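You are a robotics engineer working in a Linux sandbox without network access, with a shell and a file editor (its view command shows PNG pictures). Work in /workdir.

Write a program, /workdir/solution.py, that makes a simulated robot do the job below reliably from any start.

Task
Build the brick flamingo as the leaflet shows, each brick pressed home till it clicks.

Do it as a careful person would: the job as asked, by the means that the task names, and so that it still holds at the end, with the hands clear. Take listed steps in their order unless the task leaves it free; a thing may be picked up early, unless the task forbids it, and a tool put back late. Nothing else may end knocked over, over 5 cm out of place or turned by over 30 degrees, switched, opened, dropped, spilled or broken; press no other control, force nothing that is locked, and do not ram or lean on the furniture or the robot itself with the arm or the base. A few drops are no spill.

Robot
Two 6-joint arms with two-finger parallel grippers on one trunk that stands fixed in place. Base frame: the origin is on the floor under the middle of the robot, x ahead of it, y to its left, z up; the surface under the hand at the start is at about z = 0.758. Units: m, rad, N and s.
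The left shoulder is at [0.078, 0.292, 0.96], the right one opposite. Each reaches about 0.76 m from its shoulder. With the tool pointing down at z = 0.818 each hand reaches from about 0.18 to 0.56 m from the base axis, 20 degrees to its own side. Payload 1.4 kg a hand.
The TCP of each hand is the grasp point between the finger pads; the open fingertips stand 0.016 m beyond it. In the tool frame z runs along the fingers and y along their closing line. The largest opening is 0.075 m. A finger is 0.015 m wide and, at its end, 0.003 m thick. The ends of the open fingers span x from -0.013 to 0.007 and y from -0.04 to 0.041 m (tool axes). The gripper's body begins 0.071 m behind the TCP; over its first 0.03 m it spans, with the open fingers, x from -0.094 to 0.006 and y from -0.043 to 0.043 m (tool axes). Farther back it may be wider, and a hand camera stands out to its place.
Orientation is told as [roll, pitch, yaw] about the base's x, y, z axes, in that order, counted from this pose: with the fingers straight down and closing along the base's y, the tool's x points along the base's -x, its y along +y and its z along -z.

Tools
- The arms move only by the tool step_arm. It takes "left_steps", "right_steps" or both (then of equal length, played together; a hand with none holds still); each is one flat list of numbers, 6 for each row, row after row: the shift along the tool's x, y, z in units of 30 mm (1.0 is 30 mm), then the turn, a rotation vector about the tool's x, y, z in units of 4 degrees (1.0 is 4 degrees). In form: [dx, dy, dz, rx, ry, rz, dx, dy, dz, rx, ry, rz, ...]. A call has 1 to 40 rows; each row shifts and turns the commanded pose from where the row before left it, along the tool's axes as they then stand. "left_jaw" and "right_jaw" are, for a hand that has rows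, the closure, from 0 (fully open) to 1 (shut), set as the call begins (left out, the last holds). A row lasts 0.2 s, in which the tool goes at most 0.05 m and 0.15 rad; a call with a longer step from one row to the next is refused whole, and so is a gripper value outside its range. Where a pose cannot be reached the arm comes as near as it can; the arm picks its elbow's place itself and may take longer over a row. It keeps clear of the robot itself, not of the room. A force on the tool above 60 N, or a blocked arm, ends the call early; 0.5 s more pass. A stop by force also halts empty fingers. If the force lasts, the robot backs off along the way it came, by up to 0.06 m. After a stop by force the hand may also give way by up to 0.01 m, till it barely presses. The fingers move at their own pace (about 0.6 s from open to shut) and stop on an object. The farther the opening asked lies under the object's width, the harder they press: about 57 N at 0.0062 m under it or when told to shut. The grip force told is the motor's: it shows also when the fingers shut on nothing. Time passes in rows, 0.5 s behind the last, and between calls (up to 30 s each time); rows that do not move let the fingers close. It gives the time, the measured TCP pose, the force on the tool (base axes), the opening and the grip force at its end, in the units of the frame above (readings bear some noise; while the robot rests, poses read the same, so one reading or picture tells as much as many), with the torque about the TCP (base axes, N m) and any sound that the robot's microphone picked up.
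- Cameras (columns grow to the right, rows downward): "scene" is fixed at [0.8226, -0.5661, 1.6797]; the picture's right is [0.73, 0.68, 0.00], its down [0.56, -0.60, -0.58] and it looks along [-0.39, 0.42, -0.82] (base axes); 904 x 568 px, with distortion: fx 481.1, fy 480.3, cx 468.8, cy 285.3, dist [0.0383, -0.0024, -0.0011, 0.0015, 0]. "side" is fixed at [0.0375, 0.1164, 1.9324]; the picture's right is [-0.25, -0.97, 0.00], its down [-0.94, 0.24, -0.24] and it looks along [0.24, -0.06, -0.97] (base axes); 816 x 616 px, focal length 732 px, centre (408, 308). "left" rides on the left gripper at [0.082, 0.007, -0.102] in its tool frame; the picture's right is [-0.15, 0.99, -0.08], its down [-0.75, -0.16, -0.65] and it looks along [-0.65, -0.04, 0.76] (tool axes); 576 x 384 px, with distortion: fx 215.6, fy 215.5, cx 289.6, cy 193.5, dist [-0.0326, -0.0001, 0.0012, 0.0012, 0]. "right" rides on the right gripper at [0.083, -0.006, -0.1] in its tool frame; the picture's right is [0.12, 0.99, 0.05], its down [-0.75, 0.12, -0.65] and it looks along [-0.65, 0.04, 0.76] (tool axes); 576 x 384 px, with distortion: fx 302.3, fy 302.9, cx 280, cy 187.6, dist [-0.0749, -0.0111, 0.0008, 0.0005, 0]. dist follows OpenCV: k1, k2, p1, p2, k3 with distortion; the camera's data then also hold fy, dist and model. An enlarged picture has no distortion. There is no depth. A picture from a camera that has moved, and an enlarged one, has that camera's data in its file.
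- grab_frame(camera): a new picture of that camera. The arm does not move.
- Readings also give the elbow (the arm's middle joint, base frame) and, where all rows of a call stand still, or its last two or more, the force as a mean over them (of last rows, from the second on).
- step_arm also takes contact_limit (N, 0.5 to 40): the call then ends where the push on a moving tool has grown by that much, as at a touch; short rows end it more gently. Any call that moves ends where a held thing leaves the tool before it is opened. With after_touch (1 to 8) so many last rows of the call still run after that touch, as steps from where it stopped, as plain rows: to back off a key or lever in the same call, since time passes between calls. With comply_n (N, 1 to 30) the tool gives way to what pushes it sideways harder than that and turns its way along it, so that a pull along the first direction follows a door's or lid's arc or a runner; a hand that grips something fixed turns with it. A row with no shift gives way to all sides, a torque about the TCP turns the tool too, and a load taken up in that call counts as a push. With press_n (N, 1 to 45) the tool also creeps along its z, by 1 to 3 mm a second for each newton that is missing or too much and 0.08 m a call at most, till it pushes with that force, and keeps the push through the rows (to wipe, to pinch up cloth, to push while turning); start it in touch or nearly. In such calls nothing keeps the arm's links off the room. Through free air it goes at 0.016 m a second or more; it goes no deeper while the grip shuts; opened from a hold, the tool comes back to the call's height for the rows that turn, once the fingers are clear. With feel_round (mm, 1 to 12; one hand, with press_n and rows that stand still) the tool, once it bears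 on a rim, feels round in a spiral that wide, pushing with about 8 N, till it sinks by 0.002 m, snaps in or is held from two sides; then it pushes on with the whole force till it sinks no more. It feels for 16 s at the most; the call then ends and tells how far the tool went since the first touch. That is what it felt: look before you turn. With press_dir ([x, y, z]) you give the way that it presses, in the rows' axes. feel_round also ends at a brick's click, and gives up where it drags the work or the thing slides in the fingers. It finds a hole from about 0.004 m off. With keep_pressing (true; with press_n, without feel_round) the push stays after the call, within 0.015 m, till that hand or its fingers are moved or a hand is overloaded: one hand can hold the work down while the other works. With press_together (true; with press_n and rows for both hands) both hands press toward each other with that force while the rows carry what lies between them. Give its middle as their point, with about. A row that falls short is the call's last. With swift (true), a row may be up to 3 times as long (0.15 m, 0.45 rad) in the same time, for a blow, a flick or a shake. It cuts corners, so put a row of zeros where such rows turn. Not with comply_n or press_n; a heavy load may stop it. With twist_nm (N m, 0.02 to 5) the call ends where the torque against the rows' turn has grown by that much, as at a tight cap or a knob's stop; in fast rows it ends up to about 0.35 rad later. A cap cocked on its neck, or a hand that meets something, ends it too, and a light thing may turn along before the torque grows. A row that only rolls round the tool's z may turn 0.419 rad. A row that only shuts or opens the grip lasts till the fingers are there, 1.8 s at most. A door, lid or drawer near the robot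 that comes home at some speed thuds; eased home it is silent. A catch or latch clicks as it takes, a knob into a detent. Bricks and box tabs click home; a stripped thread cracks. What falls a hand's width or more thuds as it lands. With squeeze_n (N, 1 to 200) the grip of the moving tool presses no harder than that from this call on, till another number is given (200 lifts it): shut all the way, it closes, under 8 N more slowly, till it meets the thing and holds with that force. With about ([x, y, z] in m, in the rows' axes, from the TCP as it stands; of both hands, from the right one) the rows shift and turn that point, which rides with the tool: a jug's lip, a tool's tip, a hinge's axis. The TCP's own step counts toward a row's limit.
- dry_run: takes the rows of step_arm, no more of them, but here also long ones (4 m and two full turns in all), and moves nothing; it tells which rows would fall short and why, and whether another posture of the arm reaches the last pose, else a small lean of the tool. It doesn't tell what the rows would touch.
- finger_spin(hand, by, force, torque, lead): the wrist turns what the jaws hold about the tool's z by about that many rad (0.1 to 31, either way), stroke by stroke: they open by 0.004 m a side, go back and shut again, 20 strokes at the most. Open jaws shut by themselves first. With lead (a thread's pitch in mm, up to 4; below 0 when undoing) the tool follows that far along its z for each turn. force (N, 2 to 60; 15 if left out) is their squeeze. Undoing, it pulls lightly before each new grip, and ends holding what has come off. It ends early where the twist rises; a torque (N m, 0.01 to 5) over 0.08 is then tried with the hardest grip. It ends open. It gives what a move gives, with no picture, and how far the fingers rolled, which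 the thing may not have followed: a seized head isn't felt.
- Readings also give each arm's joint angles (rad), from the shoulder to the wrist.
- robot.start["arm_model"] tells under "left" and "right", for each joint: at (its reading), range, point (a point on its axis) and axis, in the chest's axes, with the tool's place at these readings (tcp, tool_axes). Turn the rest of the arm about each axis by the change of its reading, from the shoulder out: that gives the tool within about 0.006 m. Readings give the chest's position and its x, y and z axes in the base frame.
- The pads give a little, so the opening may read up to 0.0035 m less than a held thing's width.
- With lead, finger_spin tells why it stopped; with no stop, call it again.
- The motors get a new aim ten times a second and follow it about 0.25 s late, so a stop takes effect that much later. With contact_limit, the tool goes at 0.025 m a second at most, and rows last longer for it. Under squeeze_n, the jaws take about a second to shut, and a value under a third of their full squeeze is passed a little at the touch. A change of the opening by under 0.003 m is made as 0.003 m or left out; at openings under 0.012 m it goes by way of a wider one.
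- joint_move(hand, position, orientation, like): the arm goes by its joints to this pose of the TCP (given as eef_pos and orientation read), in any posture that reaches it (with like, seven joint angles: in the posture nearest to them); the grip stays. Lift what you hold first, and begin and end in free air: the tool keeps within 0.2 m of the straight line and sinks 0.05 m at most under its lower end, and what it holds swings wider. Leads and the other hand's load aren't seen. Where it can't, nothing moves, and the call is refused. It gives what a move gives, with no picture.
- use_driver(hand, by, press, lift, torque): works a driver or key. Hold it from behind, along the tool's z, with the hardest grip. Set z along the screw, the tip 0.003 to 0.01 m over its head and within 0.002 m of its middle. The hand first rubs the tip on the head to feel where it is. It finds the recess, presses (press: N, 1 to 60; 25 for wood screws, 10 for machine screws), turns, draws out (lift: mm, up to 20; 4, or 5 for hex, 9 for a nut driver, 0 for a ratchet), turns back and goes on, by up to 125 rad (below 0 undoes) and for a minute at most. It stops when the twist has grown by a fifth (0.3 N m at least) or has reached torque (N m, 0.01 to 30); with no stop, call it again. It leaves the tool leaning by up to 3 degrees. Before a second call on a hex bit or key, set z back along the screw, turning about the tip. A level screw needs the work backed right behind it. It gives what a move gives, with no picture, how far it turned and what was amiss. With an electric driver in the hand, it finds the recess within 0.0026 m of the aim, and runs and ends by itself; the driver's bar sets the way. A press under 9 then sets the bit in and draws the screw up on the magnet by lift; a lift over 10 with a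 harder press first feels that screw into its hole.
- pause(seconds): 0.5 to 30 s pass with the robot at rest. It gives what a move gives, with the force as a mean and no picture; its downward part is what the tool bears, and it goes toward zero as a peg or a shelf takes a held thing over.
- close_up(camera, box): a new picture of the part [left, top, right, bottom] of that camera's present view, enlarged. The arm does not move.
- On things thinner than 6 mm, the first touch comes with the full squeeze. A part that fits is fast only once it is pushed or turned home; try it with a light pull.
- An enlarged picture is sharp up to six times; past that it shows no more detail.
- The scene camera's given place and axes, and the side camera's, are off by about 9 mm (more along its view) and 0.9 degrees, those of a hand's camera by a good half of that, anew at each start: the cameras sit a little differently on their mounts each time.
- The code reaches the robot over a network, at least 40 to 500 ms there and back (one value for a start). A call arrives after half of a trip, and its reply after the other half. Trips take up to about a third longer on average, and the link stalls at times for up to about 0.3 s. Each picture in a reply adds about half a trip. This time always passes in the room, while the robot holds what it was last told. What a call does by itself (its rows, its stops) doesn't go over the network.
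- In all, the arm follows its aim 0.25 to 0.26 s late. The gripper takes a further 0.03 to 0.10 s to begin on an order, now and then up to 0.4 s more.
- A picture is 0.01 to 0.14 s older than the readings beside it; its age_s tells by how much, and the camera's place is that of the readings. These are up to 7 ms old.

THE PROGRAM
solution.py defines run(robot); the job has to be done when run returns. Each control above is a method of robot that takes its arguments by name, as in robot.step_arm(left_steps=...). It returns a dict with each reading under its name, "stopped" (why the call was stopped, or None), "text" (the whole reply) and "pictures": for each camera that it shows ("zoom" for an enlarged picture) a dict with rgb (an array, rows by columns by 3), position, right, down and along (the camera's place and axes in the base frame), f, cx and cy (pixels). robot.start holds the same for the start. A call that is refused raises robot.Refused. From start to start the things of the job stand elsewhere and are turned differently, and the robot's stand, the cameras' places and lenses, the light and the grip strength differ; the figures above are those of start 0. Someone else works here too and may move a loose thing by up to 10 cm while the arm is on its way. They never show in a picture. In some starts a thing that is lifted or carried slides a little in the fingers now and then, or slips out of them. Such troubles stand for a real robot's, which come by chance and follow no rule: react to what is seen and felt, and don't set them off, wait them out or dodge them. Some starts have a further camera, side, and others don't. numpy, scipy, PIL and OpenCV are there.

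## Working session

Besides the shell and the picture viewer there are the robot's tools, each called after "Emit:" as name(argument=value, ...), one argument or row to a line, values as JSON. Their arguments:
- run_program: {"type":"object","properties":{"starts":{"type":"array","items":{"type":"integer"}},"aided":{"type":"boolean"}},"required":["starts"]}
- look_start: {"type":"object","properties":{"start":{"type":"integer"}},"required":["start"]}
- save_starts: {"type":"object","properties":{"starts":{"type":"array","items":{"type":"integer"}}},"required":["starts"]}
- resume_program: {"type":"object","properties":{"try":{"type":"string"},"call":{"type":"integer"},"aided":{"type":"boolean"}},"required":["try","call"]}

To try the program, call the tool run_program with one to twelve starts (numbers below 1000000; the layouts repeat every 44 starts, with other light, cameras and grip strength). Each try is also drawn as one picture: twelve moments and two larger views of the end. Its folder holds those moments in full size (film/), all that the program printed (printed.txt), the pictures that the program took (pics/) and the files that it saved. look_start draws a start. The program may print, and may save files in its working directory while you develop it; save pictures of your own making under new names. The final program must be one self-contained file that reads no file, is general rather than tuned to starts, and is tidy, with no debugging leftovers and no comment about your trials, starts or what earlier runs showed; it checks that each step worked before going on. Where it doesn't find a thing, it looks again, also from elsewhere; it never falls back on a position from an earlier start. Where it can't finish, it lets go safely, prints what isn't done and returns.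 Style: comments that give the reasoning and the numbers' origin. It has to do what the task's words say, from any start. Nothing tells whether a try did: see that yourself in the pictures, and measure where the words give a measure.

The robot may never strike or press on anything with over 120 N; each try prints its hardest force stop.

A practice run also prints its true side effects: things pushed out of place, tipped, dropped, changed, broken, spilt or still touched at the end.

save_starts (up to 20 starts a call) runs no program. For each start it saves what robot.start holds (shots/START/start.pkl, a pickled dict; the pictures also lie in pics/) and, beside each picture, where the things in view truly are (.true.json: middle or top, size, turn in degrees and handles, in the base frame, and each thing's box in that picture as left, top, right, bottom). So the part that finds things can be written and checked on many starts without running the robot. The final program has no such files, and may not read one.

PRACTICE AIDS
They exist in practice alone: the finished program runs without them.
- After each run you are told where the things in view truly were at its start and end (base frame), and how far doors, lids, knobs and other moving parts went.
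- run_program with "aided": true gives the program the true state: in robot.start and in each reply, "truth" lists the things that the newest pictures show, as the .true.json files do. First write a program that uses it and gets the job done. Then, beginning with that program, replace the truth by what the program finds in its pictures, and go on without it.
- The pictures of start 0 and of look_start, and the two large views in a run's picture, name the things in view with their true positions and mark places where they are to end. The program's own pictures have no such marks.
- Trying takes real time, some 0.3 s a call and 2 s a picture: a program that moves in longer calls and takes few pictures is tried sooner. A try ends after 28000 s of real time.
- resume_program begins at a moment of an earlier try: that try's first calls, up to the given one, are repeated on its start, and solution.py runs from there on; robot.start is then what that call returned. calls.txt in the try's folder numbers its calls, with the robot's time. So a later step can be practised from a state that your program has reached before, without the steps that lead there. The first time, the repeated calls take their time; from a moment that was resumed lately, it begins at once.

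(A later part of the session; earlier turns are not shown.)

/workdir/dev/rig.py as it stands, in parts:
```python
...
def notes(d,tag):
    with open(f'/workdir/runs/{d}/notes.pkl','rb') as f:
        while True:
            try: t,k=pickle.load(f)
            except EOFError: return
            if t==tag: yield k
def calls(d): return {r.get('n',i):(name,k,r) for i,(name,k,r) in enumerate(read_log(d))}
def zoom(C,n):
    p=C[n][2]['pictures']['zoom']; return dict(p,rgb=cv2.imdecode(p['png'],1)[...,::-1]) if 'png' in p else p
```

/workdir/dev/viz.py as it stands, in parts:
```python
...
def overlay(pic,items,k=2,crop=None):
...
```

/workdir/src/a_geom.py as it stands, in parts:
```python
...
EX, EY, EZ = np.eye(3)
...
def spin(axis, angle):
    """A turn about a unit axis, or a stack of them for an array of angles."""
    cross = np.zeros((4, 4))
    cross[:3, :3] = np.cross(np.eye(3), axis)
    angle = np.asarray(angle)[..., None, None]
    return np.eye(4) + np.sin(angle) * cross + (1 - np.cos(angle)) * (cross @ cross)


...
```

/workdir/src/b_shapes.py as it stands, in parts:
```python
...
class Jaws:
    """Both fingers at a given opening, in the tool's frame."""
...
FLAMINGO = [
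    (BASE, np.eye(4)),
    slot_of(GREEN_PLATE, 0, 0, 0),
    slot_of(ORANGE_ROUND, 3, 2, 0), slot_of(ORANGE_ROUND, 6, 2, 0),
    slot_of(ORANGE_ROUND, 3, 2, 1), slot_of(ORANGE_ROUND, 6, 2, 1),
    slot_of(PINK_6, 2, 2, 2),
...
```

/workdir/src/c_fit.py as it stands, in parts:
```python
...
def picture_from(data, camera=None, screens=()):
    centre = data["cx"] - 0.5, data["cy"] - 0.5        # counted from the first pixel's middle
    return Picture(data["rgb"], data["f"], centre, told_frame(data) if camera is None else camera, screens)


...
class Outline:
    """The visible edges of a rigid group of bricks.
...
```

Emit:
run_program(
  starts=[9,13,14,25],
)

```text
start 9: the program ran to its end; ended at 1113 s after 674 calls; force stops 0; side effects: flamingo is still touched; picture: runs/023_start9/film.png
truly, at the start (base frame, m): light blue base plate middle [0.412, 0.054, 0.767], turned -94.0 degrees; light green two-by-two building plate middle [0.375, 0.296, 0.772], turned 152.0 degrees; orange round brick middle [0.329, 0.317, 0.778], turned -146.0 degrees; orange round brick middle [0.238, 0.269, 0.773], turned 121.0 degrees; orange round brick middle [0.281, -0.427, 0.773], turned 144.0 degrees; orange round brick middle [0.481, -0.064, 0.773], turned -72.0 degrees; pink two-by-six brick middle [0.451, 0.268, 0.778], turned 105.0 degrees; pink two-by-four brick middle [0.462, -0.314, 0.778], turned 180.0 degrees; white two-by-two sloped brick middle [0.532, 0.346, 0.773], turned -149.0 degrees; pink round brick middle [0.241, 0.473, 0.773], turned -93.0 degrees; red two-by-two sloped brick middle [0.386, -0.234, 0.778], turned -90.0 degrees; pink round brick middle [0.463, -0.138, 0.778], turned 24.0 degrees; pink two-by-three brick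 middle [0.32, -0.062, 0.773], turned -2.0 degrees; white one-by-two brick middle [0.357, 0.227, 0.778], turned 79.0 degrees; black two-by-two sloped brick middle [0.259, 0.083, 0.773], turned 175.0 degrees; pink two-by-two building plate middle [0.262, -0.006, 0.767], turned 39.0 degrees
truly, at the end (base frame, m): light blue base plate middle [0.351, 0.111, 0.774], turned -121.0 degrees; light green two-by-two building plate middle [0.346, 0.039, 0.775], turned -30.0 degrees; orange round brick middle [0.367, 0.137, 0.789], turned 59.0 degrees; orange round brick middle [0.343, 0.094, 0.805], turned -30.0 degrees; orange round brick middle [0.367, 0.136, 0.808], turned -30.0 degrees; orange round brick middle [0.343, 0.096, 0.786], turned -30.0 degrees; pink two-by-six brick middle [0.351, 0.107, 0.825], turned 59.0 degrees; pink two-by-four brick middle [0.359, 0.119, 0.846], turned -121.0 degrees; white two-by-two sloped brick middle [0.335, 0.078, 0.843], turned -121.0 degrees; pink round brick middle [0.368, 0.129, 0.885], turned 59.0 degrees; red two-by-two sloped brick middle [0.351, 0.104, 0.864], turned -121.0 degrees; pink round brick middle [0.368, 0.131, 0.866], turned 59.0 degrees; pink two-by-three brick middle [0.372, 0.134, 0.905], turned -121.0 degrees; white one-by-two brick middle [0.364, 0.132, 0.964], turned 150.0 degrees; black two-by-two sloped brick middle [0.245, 0.093, 0.773], turned 146.0 degrees; pink two-by-two building plate middle [0.262, -0.006, 0.767], turned 39.0 degrees
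Not done: too many attempts failed

start 13: the program ran to its end; ended at 1416 s after 756 calls; force stops 0; side effects: none; picture: runs/023_start13/film.png
truly, at the start (base frame, m): light blue base plate middle [0.364, 0.142, 0.768], turned -91.0 degrees; light green two-by-two building plate middle [0.305, 0.362, 0.773], turned -2.0 degrees; orange round brick middle [0.239, 0.16, 0.774], turned -18.0 degrees; orange round brick middle [0.176, 0.558, 0.774], turned -121.0 degrees; orange round brick middle [0.507, -0.045, 0.779], turned 5.0 degrees; orange round brick middle [0.372, -0.385, 0.774], turned -177.0 degrees; pink two-by-six brick middle [0.461, 0.504, 0.776], turned -93.0 degrees; pink two-by-four brick middle [0.456, 0.024, 0.774], turned -118.0 degrees; white two-by-two sloped brick middle [0.249, 0.057, 0.774], turned 156.0 degrees; pink round brick middle [0.268, 0.246, 0.782], turned 152.0 degrees; red two-by-two sloped brick middle [0.277, -0.019, 0.774], turned -130.0 degrees; pink round brick middle [0.44, -0.232, 0.779], turned -128.0 degrees; pink two-by-three brick middle [0.573, -0.37, 0.774], turned 129.0 degrees; white one-by-two brick middle [0.181, 0.264, 0.774], turned 125.0 degrees; black two-by-two sloped brick middle [0.467, 0.161, 0.774], turned -174.0 degrees; pink two-by-two building plate middle [0.378, 0.013, 0.768], turned 32.0 degrees
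truly, at the end (base frame, m): light blue base plate middle [0.36, 0.14, 0.768], turned -91.0 degrees; light green two-by-two building plate middle [0.391, 0.076, 0.774], turned -1.0 degrees; orange round brick middle [0.36, 0.125, 0.781], turned -91.0 degrees; orange round brick middle [0.36, 0.125, 0.8], turned 89.0 degrees; orange round brick middle [0.361, 0.173, 0.781], turned 89.0 degrees; orange round brick middle [0.361, 0.173, 0.8], turned 179.0 degrees; pink two-by-six brick middle [0.36, 0.141, 0.819], turned 89.0 degrees; pink two-by-four brick middle [0.361, 0.157, 0.838], turned 89.0 degrees; white two-by-two sloped brick middle [0.36, 0.109, 0.838], turned -91.0 degrees; pink round brick middle [0.361, 0.173, 0.857], turned 89.0 degrees; red two-by-two sloped brick middle [0.36, 0.141, 0.858], turned -91.0 degrees; pink round brick middle [0.361, 0.173, 0.877], turned -1.0 degrees; pink two-by-three brick middle [0.361, 0.181, 0.896], turned -91.0 degrees; white one-by-two brick middle [0.181, 0.264, 0.774], turned 125.0 degrees; black two-by-two sloped brick middle [0.467, 0.161, 0.774], turned -174.0 degrees; pink two-by-two building plate middle [0.378, 0.013, 0.768], turned 32.0 degrees
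Not done: the white 1x2 brick cannot be brought to its place

start 14: the program ran to its end; ended at 1553 s after 1050 calls; force stops 0; side effects: none; picture: runs/023_start14/film.png
truly, at the start (base frame, m): light blue base plate middle [0.393, 0.085, 0.756], turned -96.0 degrees; light green two-by-two building plate middle [0.368, 0.397, 0.761], turned -83.0 degrees; orange round brick middle [0.243, 0.204, 0.762], turned -164.0 degrees; orange round brick middle [0.382, 0.331, 0.767], turned -145.0 degrees; orange round brick middle [0.453, -0.295, 0.77], turned 42.0 degrees; orange round brick middle [0.459, -0.013, 0.762], turned -20.0 degrees; pink two-by-six brick middle [0.46, 0.39, 0.767], turned -94.0 degrees; pink two-by-four brick middle [0.551, -0.149, 0.762], turned -87.0 degrees; white two-by-two sloped brick middle [0.308, 0.544, 0.762], turned 32.0 degrees; pink round brick middle [0.407, 0.221, 0.762], turned -91.0 degrees; red two-by-two sloped brick middle [0.295, -0.012, 0.762], turned -152.0 degrees; pink round brick middle [0.264, 0.082, 0.762], turned 116.0 degrees; pink two-by-three brick middle [0.317, -0.348, 0.762], turned -106.0 degrees; white one-by-two brick middle [0.202, 0.409, 0.762], turned 36.0 degrees; black two-by-two sloped brick middle [0.53, 0.477, 0.762], turned -34.0 degrees; pink two-by-two building plate middle [0.338, -0.126, 0.761], turned 112.0 degrees
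truly, at the end (base frame, m): light blue base plate middle [0.377, 0.058, 0.756], turned -95.0 degrees; light green two-by-two building plate middle [0.403, -0.008, 0.762], turned 85.0 degrees; orange round brick middle [0.38, 0.09, 0.788], turned 175.0 degrees; orange round brick middle [0.38, 0.09, 0.768], turned 175.0 degrees; orange round brick middle [0.376, 0.042, 0.788], turned -5.0 degrees; orange round brick middle [0.376, 0.042, 0.768], turned 175.0 degrees; pink two-by-six brick middle [0.377, 0.058, 0.807], turned 85.0 degrees; pink two-by-four brick middle [0.379, 0.074, 0.826], turned 85.0 degrees; white two-by-two sloped brick middle [0.374, 0.026, 0.826], turned -96.0 degrees; pink round brick middle [0.381, 0.09, 0.865], turned -95.0 degrees; red two-by-two sloped brick middle [0.377, 0.058, 0.845], turned -95.0 degrees; pink round brick middle [0.38, 0.09, 0.845], turned 85.0 degrees; pink two-by-three brick middle [0.413, -0.744, 0.888], turned -162.0 degrees; white one-by-two brick middle [0.202, 0.409, 0.762], turned 36.0 degrees; black two-by-two sloped brick middle [0.53, 0.477, 0.762], turned -34.0 degrees; pink two-by-two building plate middle [0.338, -0.126, 0.761], turned 112.0 degrees
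Not done: too many attempts failed

start 25: the program ran to its end; ended at 483 s after 343 calls; force stops 0; side effects: flamingo is still touched; picture: runs/023_start25/film.png
truly, at the start (base frame, m): light blue base plate middle [0.402, -0.026, 0.76], turned -100.0 degrees; light green two-by-two building plate middle [0.44, 0.188, 0.765], turned -119.0 degrees; orange round brick middle [0.267, 0.062, 0.767], turned 67.0 degrees; orange round brick middle [0.548, 0.23, 0.772], turned 163.0 degrees; orange round brick middle [0.272, -0.018, 0.767], turned -13.0 degrees; orange round brick middle [0.257, -0.099, 0.767], turned -169.0 degrees; pink two-by-six brick middle [0.44, 0.467, 0.767], turned 40.0 degrees; pink two-by-four brick middle [0.429, -0.359, 0.772], turned 120.0 degrees; white two-by-two sloped brick middle [0.333, 0.067, 0.767], turned 92.0 degrees; pink round brick middle [0.374, 0.259, 0.772], turned 140.0 degrees; red two-by-two sloped brick middle [0.503, -0.364, 0.769], turned 106.0 degrees; pink round brick middle [0.203, -0.296, 0.767], turned -41.0 degrees; pink two-by-three brick middle [0.385, -0.414, 0.772], turned -94.0 degrees; white one-by-two brick middle [0.345, -0.16, 0.767], turned -173.0 degrees; black two-by-two sloped brick middle [0.499, -0.122, 0.767], turned -111.0 degrees; pink two-by-two building plate middle [0.217, -0.519, 0.76], turned 62.0 degrees
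truly, at the end (base frame, m): light blue base plate middle [0.438, -0.068, 0.76], turned 72.0 degrees; light green two-by-two building plate middle [0.449, -0.139, 0.767], turned -108.0 degrees; orange round brick middle [0.492, 0.225, 0.856], turned -140.0 degrees; orange round brick middle [0.548, 0.23, 0.772], turned 163.0 degrees; orange round brick middle [0.433, -0.083, 0.773], turned 162.0 degrees; orange round brick middle [0.448, -0.037, 0.773], turned 72.0 degrees; pink two-by-six brick middle [0.44, 0.467, 0.767], turned 40.0 degrees; pink two-by-four brick middle [0.429, -0.359, 0.772], turned 120.0 degrees; white two-by-two sloped brick middle [0.333, 0.067, 0.767], turned 92.0 degrees; pink round brick middle [0.374, 0.259, 0.772], turned 140.0 degrees; red two-by-two sloped brick middle [0.503, -0.364, 0.769], turned 106.0 degrees; pink round brick middle [0.203, -0.296, 0.767], turned -41.0 degrees; pink two-by-three brick middle [0.385, -0.414, 0.772], turned -94.0 degrees; white one-by-two brick middle [0.345, -0.16, 0.767], turned -173.0 degrees; black two-by-two sloped brick middle [0.474, -0.202, 0.767], turned -13.0 degrees; pink two-by-two building plate middle [0.217, -0.519, 0.76], turned 62.0 degrees
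Not done: the base plate was not found
```

```bash
cd /workdir; for d in runs/023*; do echo $d; grep -E "BUILT|INTERR|plan|leaflet|tight" $d/out.txt | cut -c1-110 | paste -sd'|' ; cat $d/printed.txt | tail -5; done
```

```text
runs/023_start13
#63 leaflet [520 168] 12 18.5 14.9|#253 plan (0.652)|#319 BUILT 1|#319 plan (0.892)|#351 BUILT 2|#351 plan (2.18)|#384 BUILT 3|#384 plan (0.719)|#411 BUILT 4|#411 plan (4.2)|#430 plan (0.716)|#459 BUILT 5|#459 plan (1.53)|#505 BUILT 6|#505 plan (2.11)|#535 BUILT 7|#535 plan (0.774)|#565 BUILT 8|#565 plan (0.769)|#591 BUILT 9|#591 plan (0.963)|#626 BUILT 10|#626 plan (4.91)|#643 plan (0.783)|#672 BUILT 11|#672 plan (5.73)|#690 plan (0.97)|#754 BUILT 12|#754 plan (inf)
Not done: the white 1x2 brick cannot be brought to its place
runs/023_start14
#64 leaflet [530 132] 3 18.7 15.3|#130 plan (0.79)|#161 BUILT 1|#161 plan (1.02)|#192 BUILT 2|#192 plan (0.921)|#194 INTERRUPTED the orange round brick is no longer there|#196 plan (0.911)|#223 BUILT 3|#223 plan (1.1)|#253 BUILT 4|#280 plan (0.748)|#304 BUILT 5|#304 plan (0.926)|#333 BUILT 6|#333 plan (1.33)|#397 BUILT 7|#397 plan (3.17)|#558 BUILT 8|#558 plan (0.845)|#584 BUILT 9|#584 plan (1.09)|#626 BUILT 10|#626 plan (0.896)|#654 BUILT 11|#654 plan (3.15)|#707 INTERRUPTED the right arm stopped: stopped in row 40 (right hand): the arm was blocked (hand on something|#710 BUILT 12|#710 plan (1.62)|#714 INTERRUPTED the white 1x2 brick is no longer there|#872 plan (1.62)|#874 INTERRUPTED the white 1x2 brick is no longer there|#878 plan (1.62)|#880 INTERRUPTED the white 1x2 brick is no longer there|#1038 plan (1.62)|#1040 INTERRUPTED the white 1x2 brick is no longer there|#1044 plan (1.62)|#1046 INTERRUPTED the white 1x2 brick is no longer there
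Not done: too many attempts failed
runs/023_start25
#60 leaflet [550 -60] -9 17.3 11.4|#126 plan (0.679)|#128 INTERRUPTED the green 2x2 plate is no longer there|#132 plan (0.686)|#158 BUILT 1|#158 plan (0.987)|#188 BUILT 2|#188 plan (0.929)|#219 BUILT 3|#219 plan (0.902)|#287 INTERRUPTED the brick or the model is not where it was
Not done: the base plate was not found
runs/023_start9
#62 leaflet [540 72] 3 17 10.2|#105 plan (1.2)|#136 BUILT 1|#136 plan (1.14)|#163 BUILT 2|#163 plan (0.928)|#191 BUILT 3|#191 plan (0.986)|#215 BUILT 4|#215 plan (1.33)|#249 BUILT 5|#249 plan (0.966)|#291 BUILT 6|#291 plan (5.27)|#308 plan (1.13)|#334 BUILT 7|#334 plan (2.92)|#340 INTERRUPTED the pink 2x4 brick is not between the fingers|#342 plan (5.22)|#344 INTERRUPTED the pink 2x4 brick is no longer there|#354 plan (2.92)|#410 BUILT 8|#410 plan (1.83)|#439 BUILT 9|#439 plan (2.54)|#456 INTERRUPTED the brick or the model is not where it was|#463 INTERRUPTED the brick's place is out of reach with this grip|#471 plan (1.29)|#539 BUILT 10|#539 plan (1.09)|#565 BUILT 11|#565 plan (1.53)|#604 BUILT 12|#604 plan (1.72)|#631 INTERRUPTED the brick or the model is not where it was|#642 INTERRUPTED the model has moved|#649 INTERRUPTED the model has moved|#656 INTERRUPTED the brick or the model is not where it was|#673 INTERRUPTED the brick or the model is not where it was
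Not done: too many attempts failed
```

```bash
cd /workdir && cat > dev/show.sh <<'E'
#!/bin/bash
# show.sh RUN FROM TO [width]
awk -v a=$2 -v b=$3 '{n=substr($1,2)+0} n>=a&&n<=b' /workdir/runs/$1/out.txt | grep -v "   build\|search done" | sed -E 's/ resid.*//; s/ +/ /g; s/([0-9]\.[0-9])[0-9]+/\1/g' | cut -c1-${4:-150}
E
chmod +x dev/show.sh; dev/show.sh 023_start25 219 290
```

```text
#219 BUILT 3
#219 -- state, built 3 t 300 cpu 27.9
#219 plan (0.9)
#219 pick right orange round brick [262 64 757] lean 0 pad [0.0 0.0 13] [0.9 0.7 0.0 -0.7 -0.0 -1.3]
#221 again orange round brick 0.9 True [1.4 1.1 1.6] 0.7 ((orange round brick 172)) 172
#223 down 0.7 [0.5 -0.6 -0.2] [-0.5 0.4 1.8]
#227 settled [1.3 1.4 1.6]
#230 hold 0.7 1
#230 held [-0.1 0.8 -1.2 -0.1 0.7 -0.1] 30.7
#230 deliver [0.3 0.3 inf inf] inf
#232 attach right orange round brick [0.6 0.9 -0.4 -0.5 -0.0 -0.8]
#234 hold 0.6 1
#235 measure 0.7 0.9 off [-0.5 3.7 35 0.7 -0.5 -0.3] slip [0.1 0.4 -0.1] place [-0.2 -1.4 -0.5 0.0] F -0.7
#237 measure 0.7 0.9 off [-0.6 -0.4 9.5 -0.4 -0.3 -0.1] slip [-0.0 -0.4 -0.0] place [-0.0 0.6 -0.5 -0.0] F 1.6
#237 hover 0 miss 2.1 [0.8 -1.9 4.2 -0.9 -0.8 -0.1]
#239 measure 0.7 0.9 off [-4.6 5.7 7.7 0.8 0.1 -0.1] slip [0.0 0.1 -0.1] place [3.7 -3.6 0.0 -0.0] F 1.3
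#239 hover 1 miss 6.0 [-3.6 4.8 4.3 0.5 -0.2 -0.1]
#241 measure 0.7 0.9 off [-2.1 1.9 8.0 -0.1 0.3 -0.1] slip [0.0 0.0 -0.0] place [1.0 -1.2 -0.0 0.0] F 1.8
#241 hover 2 miss 1.3 [-0.9 0.8 4.2 -0.4 -0.0 -0.1]
#243 measure 0.7 0.9 off [-1.0 0.9 8.0 0.2 0.5 0.1] slip [0.0 0.0 -0.0] place [-0.1 0.3 0.0 -0.0] F 1.4
#243 hover 3 miss 0.1 [0.0 -0.1 4.2 -0.1 0.1 0.1]
#244 landed 
#245 measure 0.6 0.9 off [0.2 -2.4 5.2 -2.4 -0.3 -0.4] slip [0.3 1.7 -0.4] place [0.8 -0.3 -0.4 0.2] F 3.9
#247 measure 0.7 0.9 off [-5.3 2.9 6.6 0.3 0.5 0.0] slip [-0.4 -1.7 0.6] place [2.9 -2.5 0.2 -0.0] F 1.1
#247 hover 0 miss 5.1 [-4.6 2.3 4.3 0.0 0.3 0.0]
#249 measure 0.7 0.9 off [-1.6 2.1 9.7 0.4 -0.0 -0.1] slip [0.1 0.0 -0.2] place [0.3 -0.2 0.0 -0.0] F 2.2
#249 hover 1 miss 0.6 [-0.0 0.5 4.3 -0.0 -0.5 -0.1]
#250 landed 
#251 measure 0.7 0.9 off [0.2 -2.3 5.1 -2.3 -1.1 -0.2] slip [0.3 1.6 -0.4] place [0.9 0.9 -0.2 -0.2] F 3.5
#253 measure 0.6 0.9 off [0.2 -2.3 5.1 -2.2 -1.2 -0.3] slip [-0.0 0.0 0.0] place [-2.0 0.8 2.4 -0.0] F 0.4
#253 hover 0 miss 2.7 [0.4 -2.5 4.3 -2.3 -1.3 -0.3]
#255 measure 0.7 0.9 off [-0.1 -0.0 3.0 1.1 0.3 -0.0] slip [-0.3 -1.7 0.4] place [-2.0 3.8 4.6 0.4] F 0.5
#255 hover 1 miss 0.6 [-0.5 0.3 4.3 1.2 0.4 -0.0]
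#257 measure 0.7 0.9 off [0.2 -2.1 4.7 -0.5 -0.1 -0.3] slip [0.3 1.6 -0.5] place [-0.4 0.1 1.9 0.2] F 1.5
#257 hover 2 miss 2.3 [0.3 -2.2 4.3 -0.6 -0.2 -0.3]
#259 measure 0.7 0.9 off [0.2 -2.1 4.7 -0.5 -0.2 -0.3] slip [-0.0 0.0 -0.0] place [-0.5 1.3 3.6 0.2] F 0.9
#259 hover 3 miss 2.4 [0.3 -2.2 4.3 -0.6 -0.2 -0.3]
#261 measure 0.7 0.9 off [-0.1 -0.0 3.0 1.2 0.3 -0.0] slip [-0.3 -1.6 0.5] place [-0.2 2.3 1.2 0.1] F 0.5
#261 hover 4 miss 0.6 [-0.5 0.3 4.3 1.3 0.4 -0.0]
#262 landed 
#263 measure 0.7 0.9 off [0.2 -2.0 4.6 -0.4 -0.1 -0.3] slip [0.3 1.6 -0.4] place [3.4 -2.4 -7.9 -0.0] F 0
#265 measure 0.7 0.9 off [-0.0 -0.1 3.2 1.3 0.2 -0.1] slip [-0.3 -1.4 0.4] place [-4.2 2.4 8.1 -0.2] F 1
#265 hover 0 miss 0.5 [-0.4 0.2 4.2 1.4 0.3 -0.1]
#267 measure 0.7 0.9 off [0.2 -2.0 4.6 -0.6 -0.1 -0.3] slip [0.3 1.4 -0.3] place [-1.1 1.1 5.2 0.1] F 1
#267 hover 1 miss 2.3 [0.3 -2.1 4.2 -0.6 -0.1 -0.3]
#269 measure 0.7 0.9 off [0.2 -2.0 4.6 -0.5 -0.1 -0.2] slip [0.0 0.0 -0.0] place [-0.3 2.2 1.9 0.0] F 0
#269 hover 2 miss 2.3 [0.3 -2.2 4.2 -0.6 -0.1 -0.2]
#271 measure 0.7 0.9 off [0.2 -2.1 4.7 -0.5 -0.1 -0.3] slip [0.0 0.1 -0.0] place [-0.9 2.3 1.6 0.3] F 0.5
#271 hover 3 miss 2.4 [0.3 -2.2 4.3 -0.5 -0.2 -0.3]
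#273 measure 0.7 0.9 off [0.2 -2.1 4.7 -0.5 -0.2 -0.2] slip [-0.0 -0.0 -0.0] place [0.5 0.5 1.5 -0.0] F 0.4
#273 hover 4 miss 2.3 [0.3 -2.2 4.3 -0.5 -0.2 -0.2]
#275 measure 0.7 0.9 off [0.2 -2.0 4.7 -0.4 -0.2 -0.3] slip [0.0 -0.0 -0.0] place [-1.7 2.5 4.1 0.1] F 1
#275 hover 5 miss 2.3 [0.3 -2.2 4.3 -0.5 -0.2 -0.3]
#277 measure 0.7 0.9 off [0.2 -2.0 4.7 -0.5 -0.2 -0.3] slip [0.0 -0.0 -0.0] place [-1.1 1.8 1.6 0.2] F 1.6
#277 hover 6 miss 2.3 [0.3 -2.2 4.3 -0.5 -0.3 -0.3]
#279 measure 0.7 0.9 off [0.2 -2.0 4.7 -0.5 -0.3 -0.3] slip [0.0 -0.0 -0.0] place [-1.4 1.2 2.6 0.0] F 0.9
#279 hover 7 miss 2.3 [0.4 -2.1 4.2 -0.5 -0.3 -0.3]
#281 measure 0.7 0.9 off [0.2 -2.0 4.7 -0.5 -0.3 -0.3] slip [-0.0 0.0 -0.0] place [0.3 2.1 1.9 0.1] F 0.6
#281 hover 8 miss 2.3 [0.3 -2.2 4.3 -0.5 -0.3 -0.3]
#283 measure 0.8 0.9 off [-0.1 -0.0 3.1 1.2 0.3 -0.0] slip [-0.4 -1.6 0.6] place [-1.1 1.5 1.0 0.0] F 1.2
#283 hover 9 miss 0.6 [-0.5 0.3 4.3 1.3 0.4 -0.0]
#284 landed 
#285 measure 0.8 0.9 off [-0.1 -0.0 3.1 1.2 0.2 0.0] slip [0.0 0.0 -0.0] place [2.3 -1.2 -6.9 -0.3] F -0.1
#286 press 12 
#287 measure 0.7 0.0 off [9.9 -3.3 -14 3.4 3.4 0.5] slip [0.0 0.0 -0.0] place [-4.8 1.5 3.3 -1.0] F -2.3
#287 INTERRUPTED the brick or the model is not where it was
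#288 -- state, built 3 t 466 cpu 34.1
#289 hold 0.7 1
#289 deliver [0.4 0.4 inf inf] inf
```

View /workdir/runs/023_start9/film.png

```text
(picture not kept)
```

```bash
cd /workdir && dev/show.sh 023_start9 439 470 130; echo; dev/show.sh 023_start9 604 632 130; echo; dev/show.sh 023_start14 397 445 130
```

```text
#439 BUILT 9
#439 -- state, built 9 t 840 cpu 47.1
#439 plan (2.5)
#439 pick right red slope [386 -237 766] lean 10 pad [-3.0 0.0 14] [0.2 0.4 0.5 -0.9 0.1 1.3]
#441 again red slope 0.6 True [2.0 1.6 -0.5] 0.7 ((red slope 123)) 123
#443 down 0.8 [-0.8 0.2 -1.5] [-0.6 0.2 1.5]
#444 settled [-0.8 0.1 -0.6]
#447 hold 0.7 1
#447 held [-0.0 -0.2 1.2 -1.5 0.1 1.8] 30.8
#447 deliver [1.9] inf
#449 attach right red slope [0.7 0.9 -0.7 -0.3 0.0 0.7]
#451 hold 0.7 1
#452 measure 0.7 0.8 off [0.9 -2.6 27 0.5 -1.8 -1.6] slip [0.3 0.2 -0.3] place [-1.5 -0.1 0.3 0.3] F -1.4
#454 measure 0.7 0.8 off [-2.1 -4.6 18 0.6 0.4 0.2] slip [0.0 0.0 0.3] place [0.1 3.4 -0.4 -0.3] F 8.1
#454 hover 0 miss 6.7 [0.1 -6.6 4.2 -0.5 -0.7 0.1]
#456 measure 0.7 0.1 off [0.8 4.6 22 1.3 1.7 0.1] slip [-0.0 -0.0 -0.0] place [-5.3 -3.7 -4.9 -0.1] F 10
#456 INTERRUPTED the brick or the model is not where it was
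#457 -- state, built 9 t 873 cpu 48.9
#458 hold 0.7 1
#458 deliver [2.2] inf
#460 attach right red slope [0.7 1.0 -0.8 -0.3 0.0 0.7]
#462 hold 0.7 1
#463 measure 0.7 0.8 off [0.5 -0.8 28 1.4 -0.5 -1.1] slip [0.5 0.3 -0.5] place [-3.6 2.8 2.1 0.1] F -0.1
#463 INTERRUPTED the brick's place is out of reach with this grip
#464 -- state, built 9 t 882 cpu 49.9
#465 hold 0.7 1
#465 deliver [inf] 6.1
#465 put right red slope [330 60 762] -90
#467 hold 0.7 1
#468 landed [-0.2 -1.5 -0.2 0.0 -0.1 0.1]

#604 BUILT 12
#604 -- state, built 12 t 1231 cpu 62.9
#604 plan (1.7)
#604 pick left white 1x2 brick [353 228 770] lean 10 pad [0.0 0.0 14] [-0.2 0.3 0.6 -1.1 0.0 0.0]
#606 again white 1x2 brick 0.7 True [3.3 0.6 -2.4] 1.1 ((white 1x2 brick 137)) 120
#608 down 0.7 [0.9 -2.4 -2.7] [-2.1 2.3 3.1]
#611 settled [0.3 0.3 -0.4]
#614 hold 0.8 1
#614 held [-0.1 0.2 0.9 1.4 0.3 0.9] 30.8
#614 deliver [inf 1.5] inf
#616 attach left white 1x2 brick [-0.5 0.6 -0.4 -0.2 -0.1 -1.0]
#618 hold 0.8 1
#619 measure 0.8 0.8 off [0.0 -1.2 29 -1.6 0.0 -1.7] slip [-0.9 1.0 -0.6] place [-2.4 1.3 0.8 0.0] F 1.3
#621 measure 0.8 0.8 off [0.8 -0.1 0.4 -0.5 0.8 -0.1] slip [0.4 -0.4 0.2] place [-3.1 -0.3 -0.0 0.8] F 5.3
#621 hover 0 miss 1.2 [1.1 0.3 4.3 -0.0 0.5 -0.1]
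#623 measure 0.8 0.8 off [0.9 0.0 0.2 0.2 0.2 0.2] slip [0.0 -0.0 0.0] place [-0.7 0.2 0.2 -0.0] F 2.2
#623 hover 1 miss 1.4 [1.2 0.4 4.3 0.7 -0.0 0.2]
#625 measure 0.8 0.5 off [5.3 -0.0 10 0.1 -0.3 0.8] slip [0.2 -0.1 -0.0] place [-3.7 -0.7 -4.1 -0.5] F 0.6
#625 hover 2 miss 5.2 [4.9 -0.8 4.3 -0.5 0.0 0.8]
#627 measure 0.8 0.5 off [2.5 -0.1 7.3 0.6 -0.8 0.5] slip [-0.4 0.3 -0.1] place [-2.9 1.1 2.3 -0.7] F 0.8
#627 hover 3 miss 2.6 [2.4 -0.4 4.3 0.2 -0.6 0.5]
#629 measure 0.8 0.5 off [2.6 0.0 7.2 0.9 -0.7 1.0] slip [0.0 -0.0 0.0] place [-1.9 0.9 0.3 -0.6] F 0.2
#629 hover 4 miss 2.8 [2.4 -0.3 4.2 0.5 -0.5 1.0]
#631 measure 0.8 0.3 off [-0.9 0.1 3.0 0.7 0.6 1.1] slip [-0.1 0.2 -0.2] place [1.4 0.0 8.4 -1.2] F -0.2
#631 INTERRUPTED the brick or the model is not where it was
#632 -- state, built 12 t 1301 cpu 66

#397 BUILT 7
#397 -- state, built 7 t 676 cpu 43.1
#397 plan (3.1)
#397 pick right pink 2x4 brick [548 -147 751] lean 20 pad [0.0 0.0 15] [0.3 1.2 -0.8 -0.2 -0.3 -1.8]
#401 again pink 2x4 brick 0.8 True [-1.0 -1.0 -0.1] 0.6 ((pink 2x4 brick 283)) 283
#403 down 0.7 [1.5 -0.6 -0.6] [-1.5 0.2 3.0]
#404 settled [0.4 0.5 -0.0]
#407 hold 0.8 1
#407 held [1.2 -0.2 -0.6 -0.8 -0.4 -0.1] 30.8
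#407 deliver [1.8 inf] inf
#409 attach right pink 2x4 brick [0.8 0.9 -0.5 -0.6 0.2 0.6]
#411 hold 0.7 1
#412 measure 0.7 0.8 off [-1.3 3.2 30 0.2 0.9 0.3] slip [-0.3 0.2 0.1] place [-0.4 -2.7 1.6 -0.2] F 0.7
#414 measure 0.7 0.8 off [0.5 -0.7 10 0.0 0.8 -0.2] slip [-0.7 0.3 0.0] place [-2.0 0.5 -1.4 0.0] F 1.1
#414 hover 0 miss 1.0 [-0.8 0.2 4.3 0.4 1.4 -0.2]
#416 measure 0.8 0.9 off [3.7 0.1 4.6 0.2 -1.0 0.2] slip [0.3 -0.1 -0.6] place [-1.5 0.0 0.9 -0.1] F 1.6
#416 hover 1 miss 3.8 [3.7 0.1 4.3 0.2 -1.0 0.2]
#418 measure 0.7 0.8 off [0.8 -1.2 8.2 -0.2 -0.0 0.1] slip [-0.0 0.0 0.0] place [-1.6 -0.0 -0.9 -0.1] F 0.4
#418 hover 2 miss 0.6 [-0.0 -0.6 4.3 0.0 0.3 0.1]
#419 landed 
#420 measure 0.8 0.9 off [0.6 -1.4 4.1 -0.1 0.0 0.0] slip [-0.0 0.0 0.0] place [0.2 0.4 -0.3 0.0] F 3
#421 press 12 
#422 measure 0.7 0.8 off [0.9 -1.4 3.9 -0.1 -0.0 -0.3] slip [0.3 -0.2 -0.1] place [0.1 -0.0 0.3 -0.0] F 0.8
#423 press 26 
#424 measure 0.7 0.8 off [0.6 -1.5 4.1 -0.0 0.0 -0.5] slip [-0.1 0.0 0.1] place [0.2 0.2 -0.1 0.1] F 2.7
#426 measure 0.7 0.9 off [1.5 -0.9 9.8 0.0 -0.1 0.2] slip [-0.2 0.1 0.0] place [-0.8 -0.7 0.3 -0.2] F 1.4
#426 hover 0 miss 0.3 [0.1 -0.0 4.2 0.3 0.3 0.2]
#427 landed 
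#428 measure 0.7 0.8 off [0.3 -0.6 4.1 0.3 0.3 0.1] slip [0.1 -0.0 -0.0] place [-0.4 0.5 -0.7 0.1] F 2.7
#429 press 12 
#430 measure 0.7 0.8 off [0.0 -0.6 4.1 0.3 0.1 0.0] slip [-0.1 0.1 0.0] place [0.3 0.1 0.2 -0.0] F 1.4
#431 press 26 
#432 measure 0.7 0.8 off [0.3 -1.7 4.1 0.2 0.1 -0.3] slip [0.2 -0.1 -0.0] place [0.6 0.4 0.3 0.1] F 0.6
#434 measure 0.7 0.8 off [2.7 -0.6 11 -0.0 -0.0 0.5] slip [-0.2 0.1 0.0] place [-2.1 -0.9 0.0 -0.4] F 1.5
#434 hover 0 miss 1.4 [1.0 0.5 4.2 0.4 0.5 0.5]
#436 measure 0.7 0.8 off [2.8 -1.8 8.0 -0.3 -0.3 -0.0] slip [0.1 -0.1 -0.0] place [-1.0 0.4 -0.1 0.0] F 0.9
#436 hover 1 miss 2.3 [1.9 -1.2 4.3 -0.1 -0.0 -0.1]
#438 measure 0.7 0.8 off [0.7 -0.8 6.7 -0.2 -0.3 -0.0] slip [-0.0 0.0 -0.0] place [-0.4 -0.0 -0.1 0.0] F 1.1
#438 hover 2 miss 0.5 [0.1 -0.4 4.2 -0.0 -0.1 -0.0]
#439 landed 
#440 measure 0.7 0.8 off [0.7 -0.8 4.3 -0.2 -0.2 -0.1] slip [0.0 0.0 -0.0] place [0.0 0.2 -0.4 -0.0] F 2.9
#441 press 12 
#442 measure 0.7 0.8 off [0.9 -0.8 4.1 -0.0 -0.3 -0.6] slip [0.4 -0.2 -0.0] place [0.1 0.0 0.1 0.1] F 1.5
#443 press 26 
#444 measure 0.7 0.8 off [0.5 -1.0 4.2 -0.1 0.1 -0.6] slip [-0.4 0.2 0.4] place [-0.0 -0.1 -0.0 -0.0] F 1.3
```

```bash
cd /workdir && cat > dev/landings.py <<'E'
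import sys,re,glob; sys.path.insert(0,'/workdir/dev')
from rig import *
from b_shapes import *
def vec(s): return np.array(s.split(),float)
for d in sorted(sum((glob.glob(f'/workdir/runs/{a}*') for a in sys.argv[1:]),[])):
    run=d.split('/')[-1]; M={k['n']:k for k in notes(run,'measure')}; line=''
    for l in open(d+'/out.txt'):
        n=int(l.split()[0][1:]); v=[vec(x) for x in re.findall(r'\[([-\d. inf]*)\]',l)]
        if ' attach ' in l:
            if line: print(line)
            q=v[0]; hov=0; pushes=0; line='%s %d %s q%.1f,%.1f:'%(run[-2:],n,' '.join(l.split('[')[0].split()[3:5])[:9],q[1],q[2])
        elif ' measure ' in l:
            off=v[0]; moved=np.hypot(*v[2][:2]); k=M[n]; R=(spin(EZ,-q[0])@k['camera']@k['model'])[:2,:2]
            if state=='landed' if 'state' in dir() else 0:
                line+=' h%d%s z%.0f d(%.1f,%.1f) e%.1f/%.1f'%(hov,'!'*pushes,hz,*(R@(off[:2]-pred[:2])),np.hypot(*off[:2]),off[2]); hov=pushes=0
            state=None
        elif ' hover ' in l: pred=v[0]; hov+=1; hz=off[2]; pushes+=int(moved>1.8)
        elif '   landed' in l and not v: state='landed'
        elif ' press ' in l and 'click' in l: line+=' CLICK'+l.split('press')[1].split()[0]
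    print(line)
E
python3 dev/landings.py 023
```

```text
13 263 green 2x2 q0.8,-0.1: h9 z8 d(-1.5,-0.3) e2.1/4.1 h6 z8 d(-1.0,-0.2) e0.9/4.0 h3 z8 d(-0.1,-0.2) e0.2/2.9 CLICK12
13 329 orange ro q0.5,0.4: h6 z6 d(-0.1,-0.0) e0.1/3.0 CLICK12
13 362 orange ro q0.6,0.3: h4! z8 d(0.8,-0.8) e1.4/4.0 CLICK42
13 397 orange ro q0.5,0.3: h2 z8 d(-0.2,-0.7) e0.2/2.8 CLICK12
13 443 orange ro q0.4,0.5: h3 z8 d(0.5,-0.0) e0.2/2.9 CLICK12
13 469 pink 2x6 q0.3,0.5: h2 z7 d(0.1,-0.7) e1.1/4.3 h7! z7 d(-0.4,-0.3) e0.4/3.4 CLICK12
13 516 white slo q0.3,0.5: h2! z9 d(0.9,-0.1) e0.4/5.7 CLICK26
13 545 pink 2x4 q0.4,0.3: h4 z3 d(-0.3,0.0) e0.3/3.3 CLICK26
13 575 pink roun q0.3,0.3: h3 z7 d(-0.1,0.3) e0.1/3.0 CLICK12
13 602 red slope q0.4,0.3: h7! z3 d(-0.2,-0.2) e0.1/2.4 CLICK12
13 658 pink roun q0.3,0.3: h2! z8 d(0.2,-0.5) e0.2/2.2 CLICK12
13 702 pink 2x3 q0.2,0.3: h4! z7 d(-0.0,-0.6) e1.2/4.1 h1 z7 d(0.1,-1.1) e1.4/4.0 h1 z7 d(0.3,-0.5) e0.7/4.1 h3 z9 d(-0.1,-0.5) e0.2/2.8 CLICK12
14 143 green 2x2 q1.1,-0.5: h4 z8 d(0.2,0.7) e0.3/3.4 CLICK12
14 174 orange ro q0.8,0.1: h3! z7 d(0.7,-0.5) e0.1/3.4 CLICK26
14 207 orange ro q0.7,0.2: h3 z8 d(0.8,-0.3) e0.2/3.1 CLICK12
14 237 orange ro q1.0,-0.5: h3 z10 d(0.8,-0.5) e0.3/3.0 CLICK12
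14 290 orange ro q0.7,0.1: h2 z8 d(0.2,-0.0) e0.2/2.8 CLICK12
14 317 pink 2x6 q0.7,0.0: h2 z9 d(-0.5,0.2) e0.4/3.5 CLICK26
14 345 white slo q0.7,-0.2: h2 z8 d(1.1,-0.1) e1.7/5.7 h2 z8 d(0.9,-0.0) e0.8/5.6 h1 z6 d(0.4,0.0) e0.8/5.6 h2 z7 d(0.7,-0.1) e0.5/5.5 CLICK42
14 409 pink 2x4 q0.9,-0.5: h3! z8 d(1.1,-0.2) e1.5/4.2 h1 z10 d(0.4,-0.4) e0.7/4.1 h3! z7 d(0.7,0.0) e1.1/4.4 h11! z8 d(0.5,-0.6) e1.3/4.3 h7! z9 d(0.7,0.2) e1.2/4.2 h5 z9 d(-0.5,-0.2) e0.8/4.3
14 570 pink roun q0.6,-0.0: h2 z8 d(0.1,0.5) e0.2/3.2 CLICK12
14 596 red slope q0.7,-0.2: h3 z7 d(1.4,-0.1) e1.8/4.6 h4 z7 d(0.2,0.0) e0.3/3.4 CLICK26
14 638 pink roun q0.6,-0.1: h2 z7 d(-0.0,-0.6) e0.4/2.9 CLICK26
14 668 pink 2x3 q0.8,-0.6: h4! z8 d(-0.7,-0.9) e1.0/3.3
25 142 green 2x2 q0.8,-0.1: h3! z7 d(-0.3,0.6) e0.4/3.6 CLICK12
25 170 orange ro q0.9,-0.2: h4! z7 d(0.4,-0.4) e0.2/3.0 CLICK12
25 201 orange ro q0.7,0.1: h4! z8 d(-0.3,0.4) e0.1/3.2 CLICK12
25 232 orange ro q1.0,-0.5: h4! z8 d(-1.8,1.5) e2.4/5.3 h2! z10 d(-2.2,1.9) e2.4/5.1 h5!!! z3 d(-2.2,1.2) e2.0/4.6 h10!!!!!!!! z3 d(-0.6,0.0) e0.2/3.1
t9 118 green 2x2 q1.2,-0.9: h4 z11 d(-0.6,-0.0) e0.3/3.1 CLICK12
t9 149 orange ro q0.9,-0.3: h2! z7 d(0.2,-0.3) e0.2/3.4 CLICK12
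t9 175 orange ro q0.7,0.1: h3 z7 d(0.4,-0.3) e0.4/2.7 CLICK12
t9 201 orange ro q0.8,-0.2: h2 z9 d(-0.3,-0.3) e0.4/2.6 CLICK12
t9 229 orange ro q1.1,-0.7: h5!! z10 d(0.4,0.7) e0.2/2.7 CLICK12
t9 261 pink 2x6 q0.8,-0.2: h4 z8 d(-0.4,-0.8) e1.5/4.1 h1 z8 d(-0.2,-0.1) e0.3/3.2 CLICK26
t9 318 white slo q0.9,-0.5: h2 z9 d(-0.7,0.1) e0.8/4.5 CLICK26
t9 365 pink 2x4 q0.9,-0.5: h8!! z10 d(0.5,-0.8) e1.2/4.4 h4!! z5 d(-0.7,-0.2) e0.4/3.5 CLICK26
t9 421 pink roun q0.9,-0.6: h4!! z9 d(-0.1,-0.9) e0.3/3.2 CLICK12
t9 449 red slope q1.0,-0.8:
t9 460 red slope q1.1,-0.9:
t9 486 red slope q0.8,-0.5: h1 z9 d(-0.1,-0.5) e1.0/4.6 h1 z8 d(1.0,-0.6) e0.6/3.0
t9 549 pink roun q0.8,-0.4: h3! z6 d(-0.0,-0.4) e0.4/2.4 CLICK12
t9 578 pink 2x3 q0.7,-0.4: h3! z7 d(0.0,-0.6) e1.1/3.8 h1 z6 d(-0.7,-0.3) e0.2/3.3 CLICK12
t9 616 white 1x2 q0.7,-0.5:
t9 653 white 1x2 q0.3,0.1:
t9 660 white 1x2 q0.3,0.1:
```

```bash
cd /workdir && dev/show.sh 023_start14 678 716 150; grep -a "again white" runs/023_start14/out.txt | cut -c1-200 | head -5;  dev/show.sh 023_start9 500 539 130; python3 - <<'E'
import sys; sys.path.insert(0,'dev')
from rig import *
C=calls('023_start9')
print([(n,C[n][2].get('heard')) for n in C if n>440 and C[n][2].get('heard')])
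E
```

```text
#679 measure 0.7 0.8 off [-0.6 -0.1 7.7 0.2 0.9 -0.1] slip [-0.0 -0.0 0.0] place [-0.2 0.1 -0.0 0.0] F 1.1
#679 hover 3 miss 0.4 [-0.0 -0.3 4.3 -0.0 0.6 -0.1]
#680 landed 
#681 measure 0.7 0.7 off [0.9 -0.0 3.2 0.1 -0.5 0.0] slip [0.0 -0.0 -0.0] place [0.4 -0.2 -0.4 0.0] F -0.3
#682 press 12 
#683 measure 0.7 0.7 off [1.9 0.0 1.7 0.0 -0.2 -0.3] slip [-0.0 -0.0 -0.0] place [-0.0 0.2 0.3 -0.0] F -1.1
#688 top 0.7 [5.0 3.0 -1.0 0.7 -0.5 0.2]
#691 top settled [-0.5 0.3 0.1 -0.0 0.0 -0.0]
#693 top press 30 [-0.4 -2.0 1.9 0.3 0.2 -0.3]
#696 top 0.7 [0.1 0.8 -1.3 0.7 -0.4 -0.2]
#697 top settled [0.1 1.1 0.0 -0.1 0.0 -0.0]
#699 top press 50 [0.0 1.5 0.7 0.2 0.0 -0.1]
#702 top 0.7 [1.1 2.6 -0.7 0.7 -0.3 0.1]
#706 top settled [-0.0 0.4 1.1 0.0 -0.0 0.0]
#707 INTERRUPTED the right arm stopped: stopped in row 40 (right hand): the arm was blocked (hand on something outside); the commanded pose is now the
#710 BUILT 12
#710 -- state, built 12 t 1529 cpu 71.9
#710 plan (1.6)
#710 pick left white 1x2 brick [198 411 756] lean 0 pad [0.0 0.0 16] [0.6 0.2 0.9 -1.1 -0.0 -0.0]
#714 again white 1x2 brick 0.4 False [-0.8 -1.3 0.5] 0.6 () 1.0
#714 INTERRUPTED the white 1x2 brick is no longer there
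#716 -- state, built 12 t 1540 cpu 72.1
#335    again white slope 0.714 True [-1.23 -0.02 -1.40] 1.07 ((white slope 156)) 156
#714    again white 1x2 brick 0.401 False [-0.87 -1.39 0.51] 0.622 () 1.06
#770    again white slope 0.0575 False [-2.22 0.79 3.75] 8.89 () -96.6
#874    again white 1x2 brick 0.369 False [-1.16 0.74 -0.86] 0.745 () -4.17
#880    again white 1x2 brick 0.364 False [-0.96 1.77 -0.35] 0.82 () -5.15
#500 measure 0.8 0.8 off [1.2 -0.4 3.9 1.1 -0.1 -0.2] slip [0.1 -0.0 -0.1] place [-0.3 0.4 -0.0 0.1] F 3.6
#502 measure 0.8 0.8 off [0.0 0.3 7.8 0.3 -0.1 -0.0] slip [-0.7 0.8 0.2] place [0.5 -0.5 0.4 -0.1] F 1.1
#502 hover 0 miss 0.6 [-0.4 -0.3 4.1 -0.0 0.1 -0.0]
#503 landed 
#504 measure 0.8 0.8 off [0.5 0.1 3.0 0.4 -0.1 0.0] slip [0.7 -0.8 -0.2] place [0.0 -1.3 -0.7 -0.1] F 1.9
#505 press 12 
#506 measure 0.8 0.8 off [0.8 0.1 -0.2 0.5 -0.2 0.0] slip [0.3 -0.2 -0.1] place [-0.3 0.2 0.2 0.0] F 3.3
#507 press 26 
#508 measure 0.8 0.8 off [0.5 0.1 -0.0 0.4 -0.3 -0.0] slip [-0.2 0.3 -0.0] place [0.3 0.2 0.2 -0.0] F 5.1
#510 press 42 
#511 measure 0.8 0.8 off [0.7 0.1 -0.3 0.3 -0.7 -0.0] slip [0.2 -0.1 -0.1] place [0.1 0.1 0.0 -0.0] F 3.4
#516 top 0.8 [1.2 -0.8 0.2 0.2 0.3 0.3]
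#517 top settled [-0.3 0.3 -0.3 -0.1 -0.0 -0.0]
#518 top press 30 [1.9 -0.0 6.0 0.2 0.0 -0.1]
#521 top 0.8 [-1.3 1.0 0.1 0.0 0.1 -0.2]
#522 top settled [-0.8 0.6 -1.0 -0.0 -0.2 -0.1]
#524 top press 50 [1.5 -1.7 6.1 0.1 0.2 -0.0]
#527 top 0.8 [-1.1 0.3 -0.2 0.2 0.3 0.0]
#528 top settled [-0.2 0.0 0.4 -0.1 -0.0 0.0]
#530 top press 50 [1.3 -0.2 6.1 0.0 0.2 -0.0]
#533 top 0.8 [-0.2 0.9 -0.3 0.2 0.2 -0.0]
#536 top settled [0.6 0.1 0.8 -0.0 -0.0 -0.0]
#538 top press 50 [0.8 1.7 5.5 -0.1 -0.0 -0.1]
#539 BUILT 10
#539 -- state, built 10 t 1076 cpu 56
#539 plan (1.0)
#539 pick left pink round brick [235 473 765] lean 0 pad [0.0 0.0 13] [0.8 0.3 0.7 -1.0 -0.0 0.6]
[(509, 'click'), (561, 'click'), (600, 'click')]
```

```bash
cd /workdir && cat dev/montage.py | head -20; cat > dev/pics.py <<'E'
"""pics.py OUT RUN:N ... -> montage of logged pictures, with the fits drawn where it was a 'measure'"""
import sys; sys.path.insert(0,'/workdir/dev')
from viz import *
ims=[]; cache={}
for a in sys.argv[2:]:
    run,n=a.split(':'); raw=n.endswith('r'); n=int(n.rstrip('r'))
    if run not in cache: cache={run:(calls(run),{k['n']:k for k in notes(run,'measure')})}
    C,M=cache[run]; pic=picture_from(zoom(C,n)); items=[]
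    if n in M and not raw:
        k=M[n]; pic.screens=[(Jaws(k['gap']),inv(k['mount']))]; sh=FLAMINGO[k['step']][0]
        parts=[(s,inv(k['slot'])@T) for s,T in FLAMINGO[:k['step']]]
        items=[(Outline(pic,[(sh,np.eye(4))],k['held']),k['held']),(Outline(pic,parts,k['model'],[(sh,k['held'])]),k['model'])]
    im=cv2.resize(overlay(pic,items),(576,384),interpolation=cv2.INTER_AREA); cv2.putText(im,a,(5,18),0,.55,(0,255,255),1,cv2.LINE_AA); ims.append(im)
w=2 if len(ims)<=4 else 3
while len(ims)%w: ims.append(ims[0]*0)
cv2.imwrite(sys.argv[1],np.vstack([np.hstack(ims[i:i+w]) for i in range(0,len(ims),w)]))
E
python3 dev/pics.py /tmp/a.png 023_start14:683 023_start14:688 023_start14:714 023_start14:354 023_start9:621 023_start9:456r
```

```text
import sys, cv2, numpy as np
def montage(imgs, cols, out, w=None, labels=None):
    ims=[]
    for i,im in enumerate(imgs):
        if isinstance(im,str): im=cv2.imread(im)
        if im is None: im=np.zeros((100,100,3),np.uint8)
        if w: im=cv2.resize(im,(w,int(im.shape[0]*w/im.shape[1])),interpolation=cv2.INTER_AREA if w<im.shape[1] else cv2.INTER_CUBIC)
        im=im.copy()
        if labels:
            cv2.putText(im,str(labels[i]),(4,18),0,0.55,(0,0,0),3); cv2.putText(im,str(labels[i]),(4,18),0,0.55,(0,255,255),1)
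        ims.append(im)
    H=max(i.shape[0] for i in ims); W=max(i.shape[1] for i in ims)
    rows=(len(ims)+cols-1)//cols
    M=np.zeros((rows*H,cols*W,3),np.uint8)
    for k,im in enumerate(ims):
        r,c=divmod(k,cols); M[r*H:r*H+im.shape[0],c*W:c*W+im.shape[1]]=im
    cv2.imwrite(out,M)
if __name__=='__main__':
    out,cols,w=sys.argv[1],int(sys.argv[2]),int(sys.argv[3])
    montage(sys.argv[4:],cols,out,w,[a[-28:] for a in sys.argv[4:]])
```

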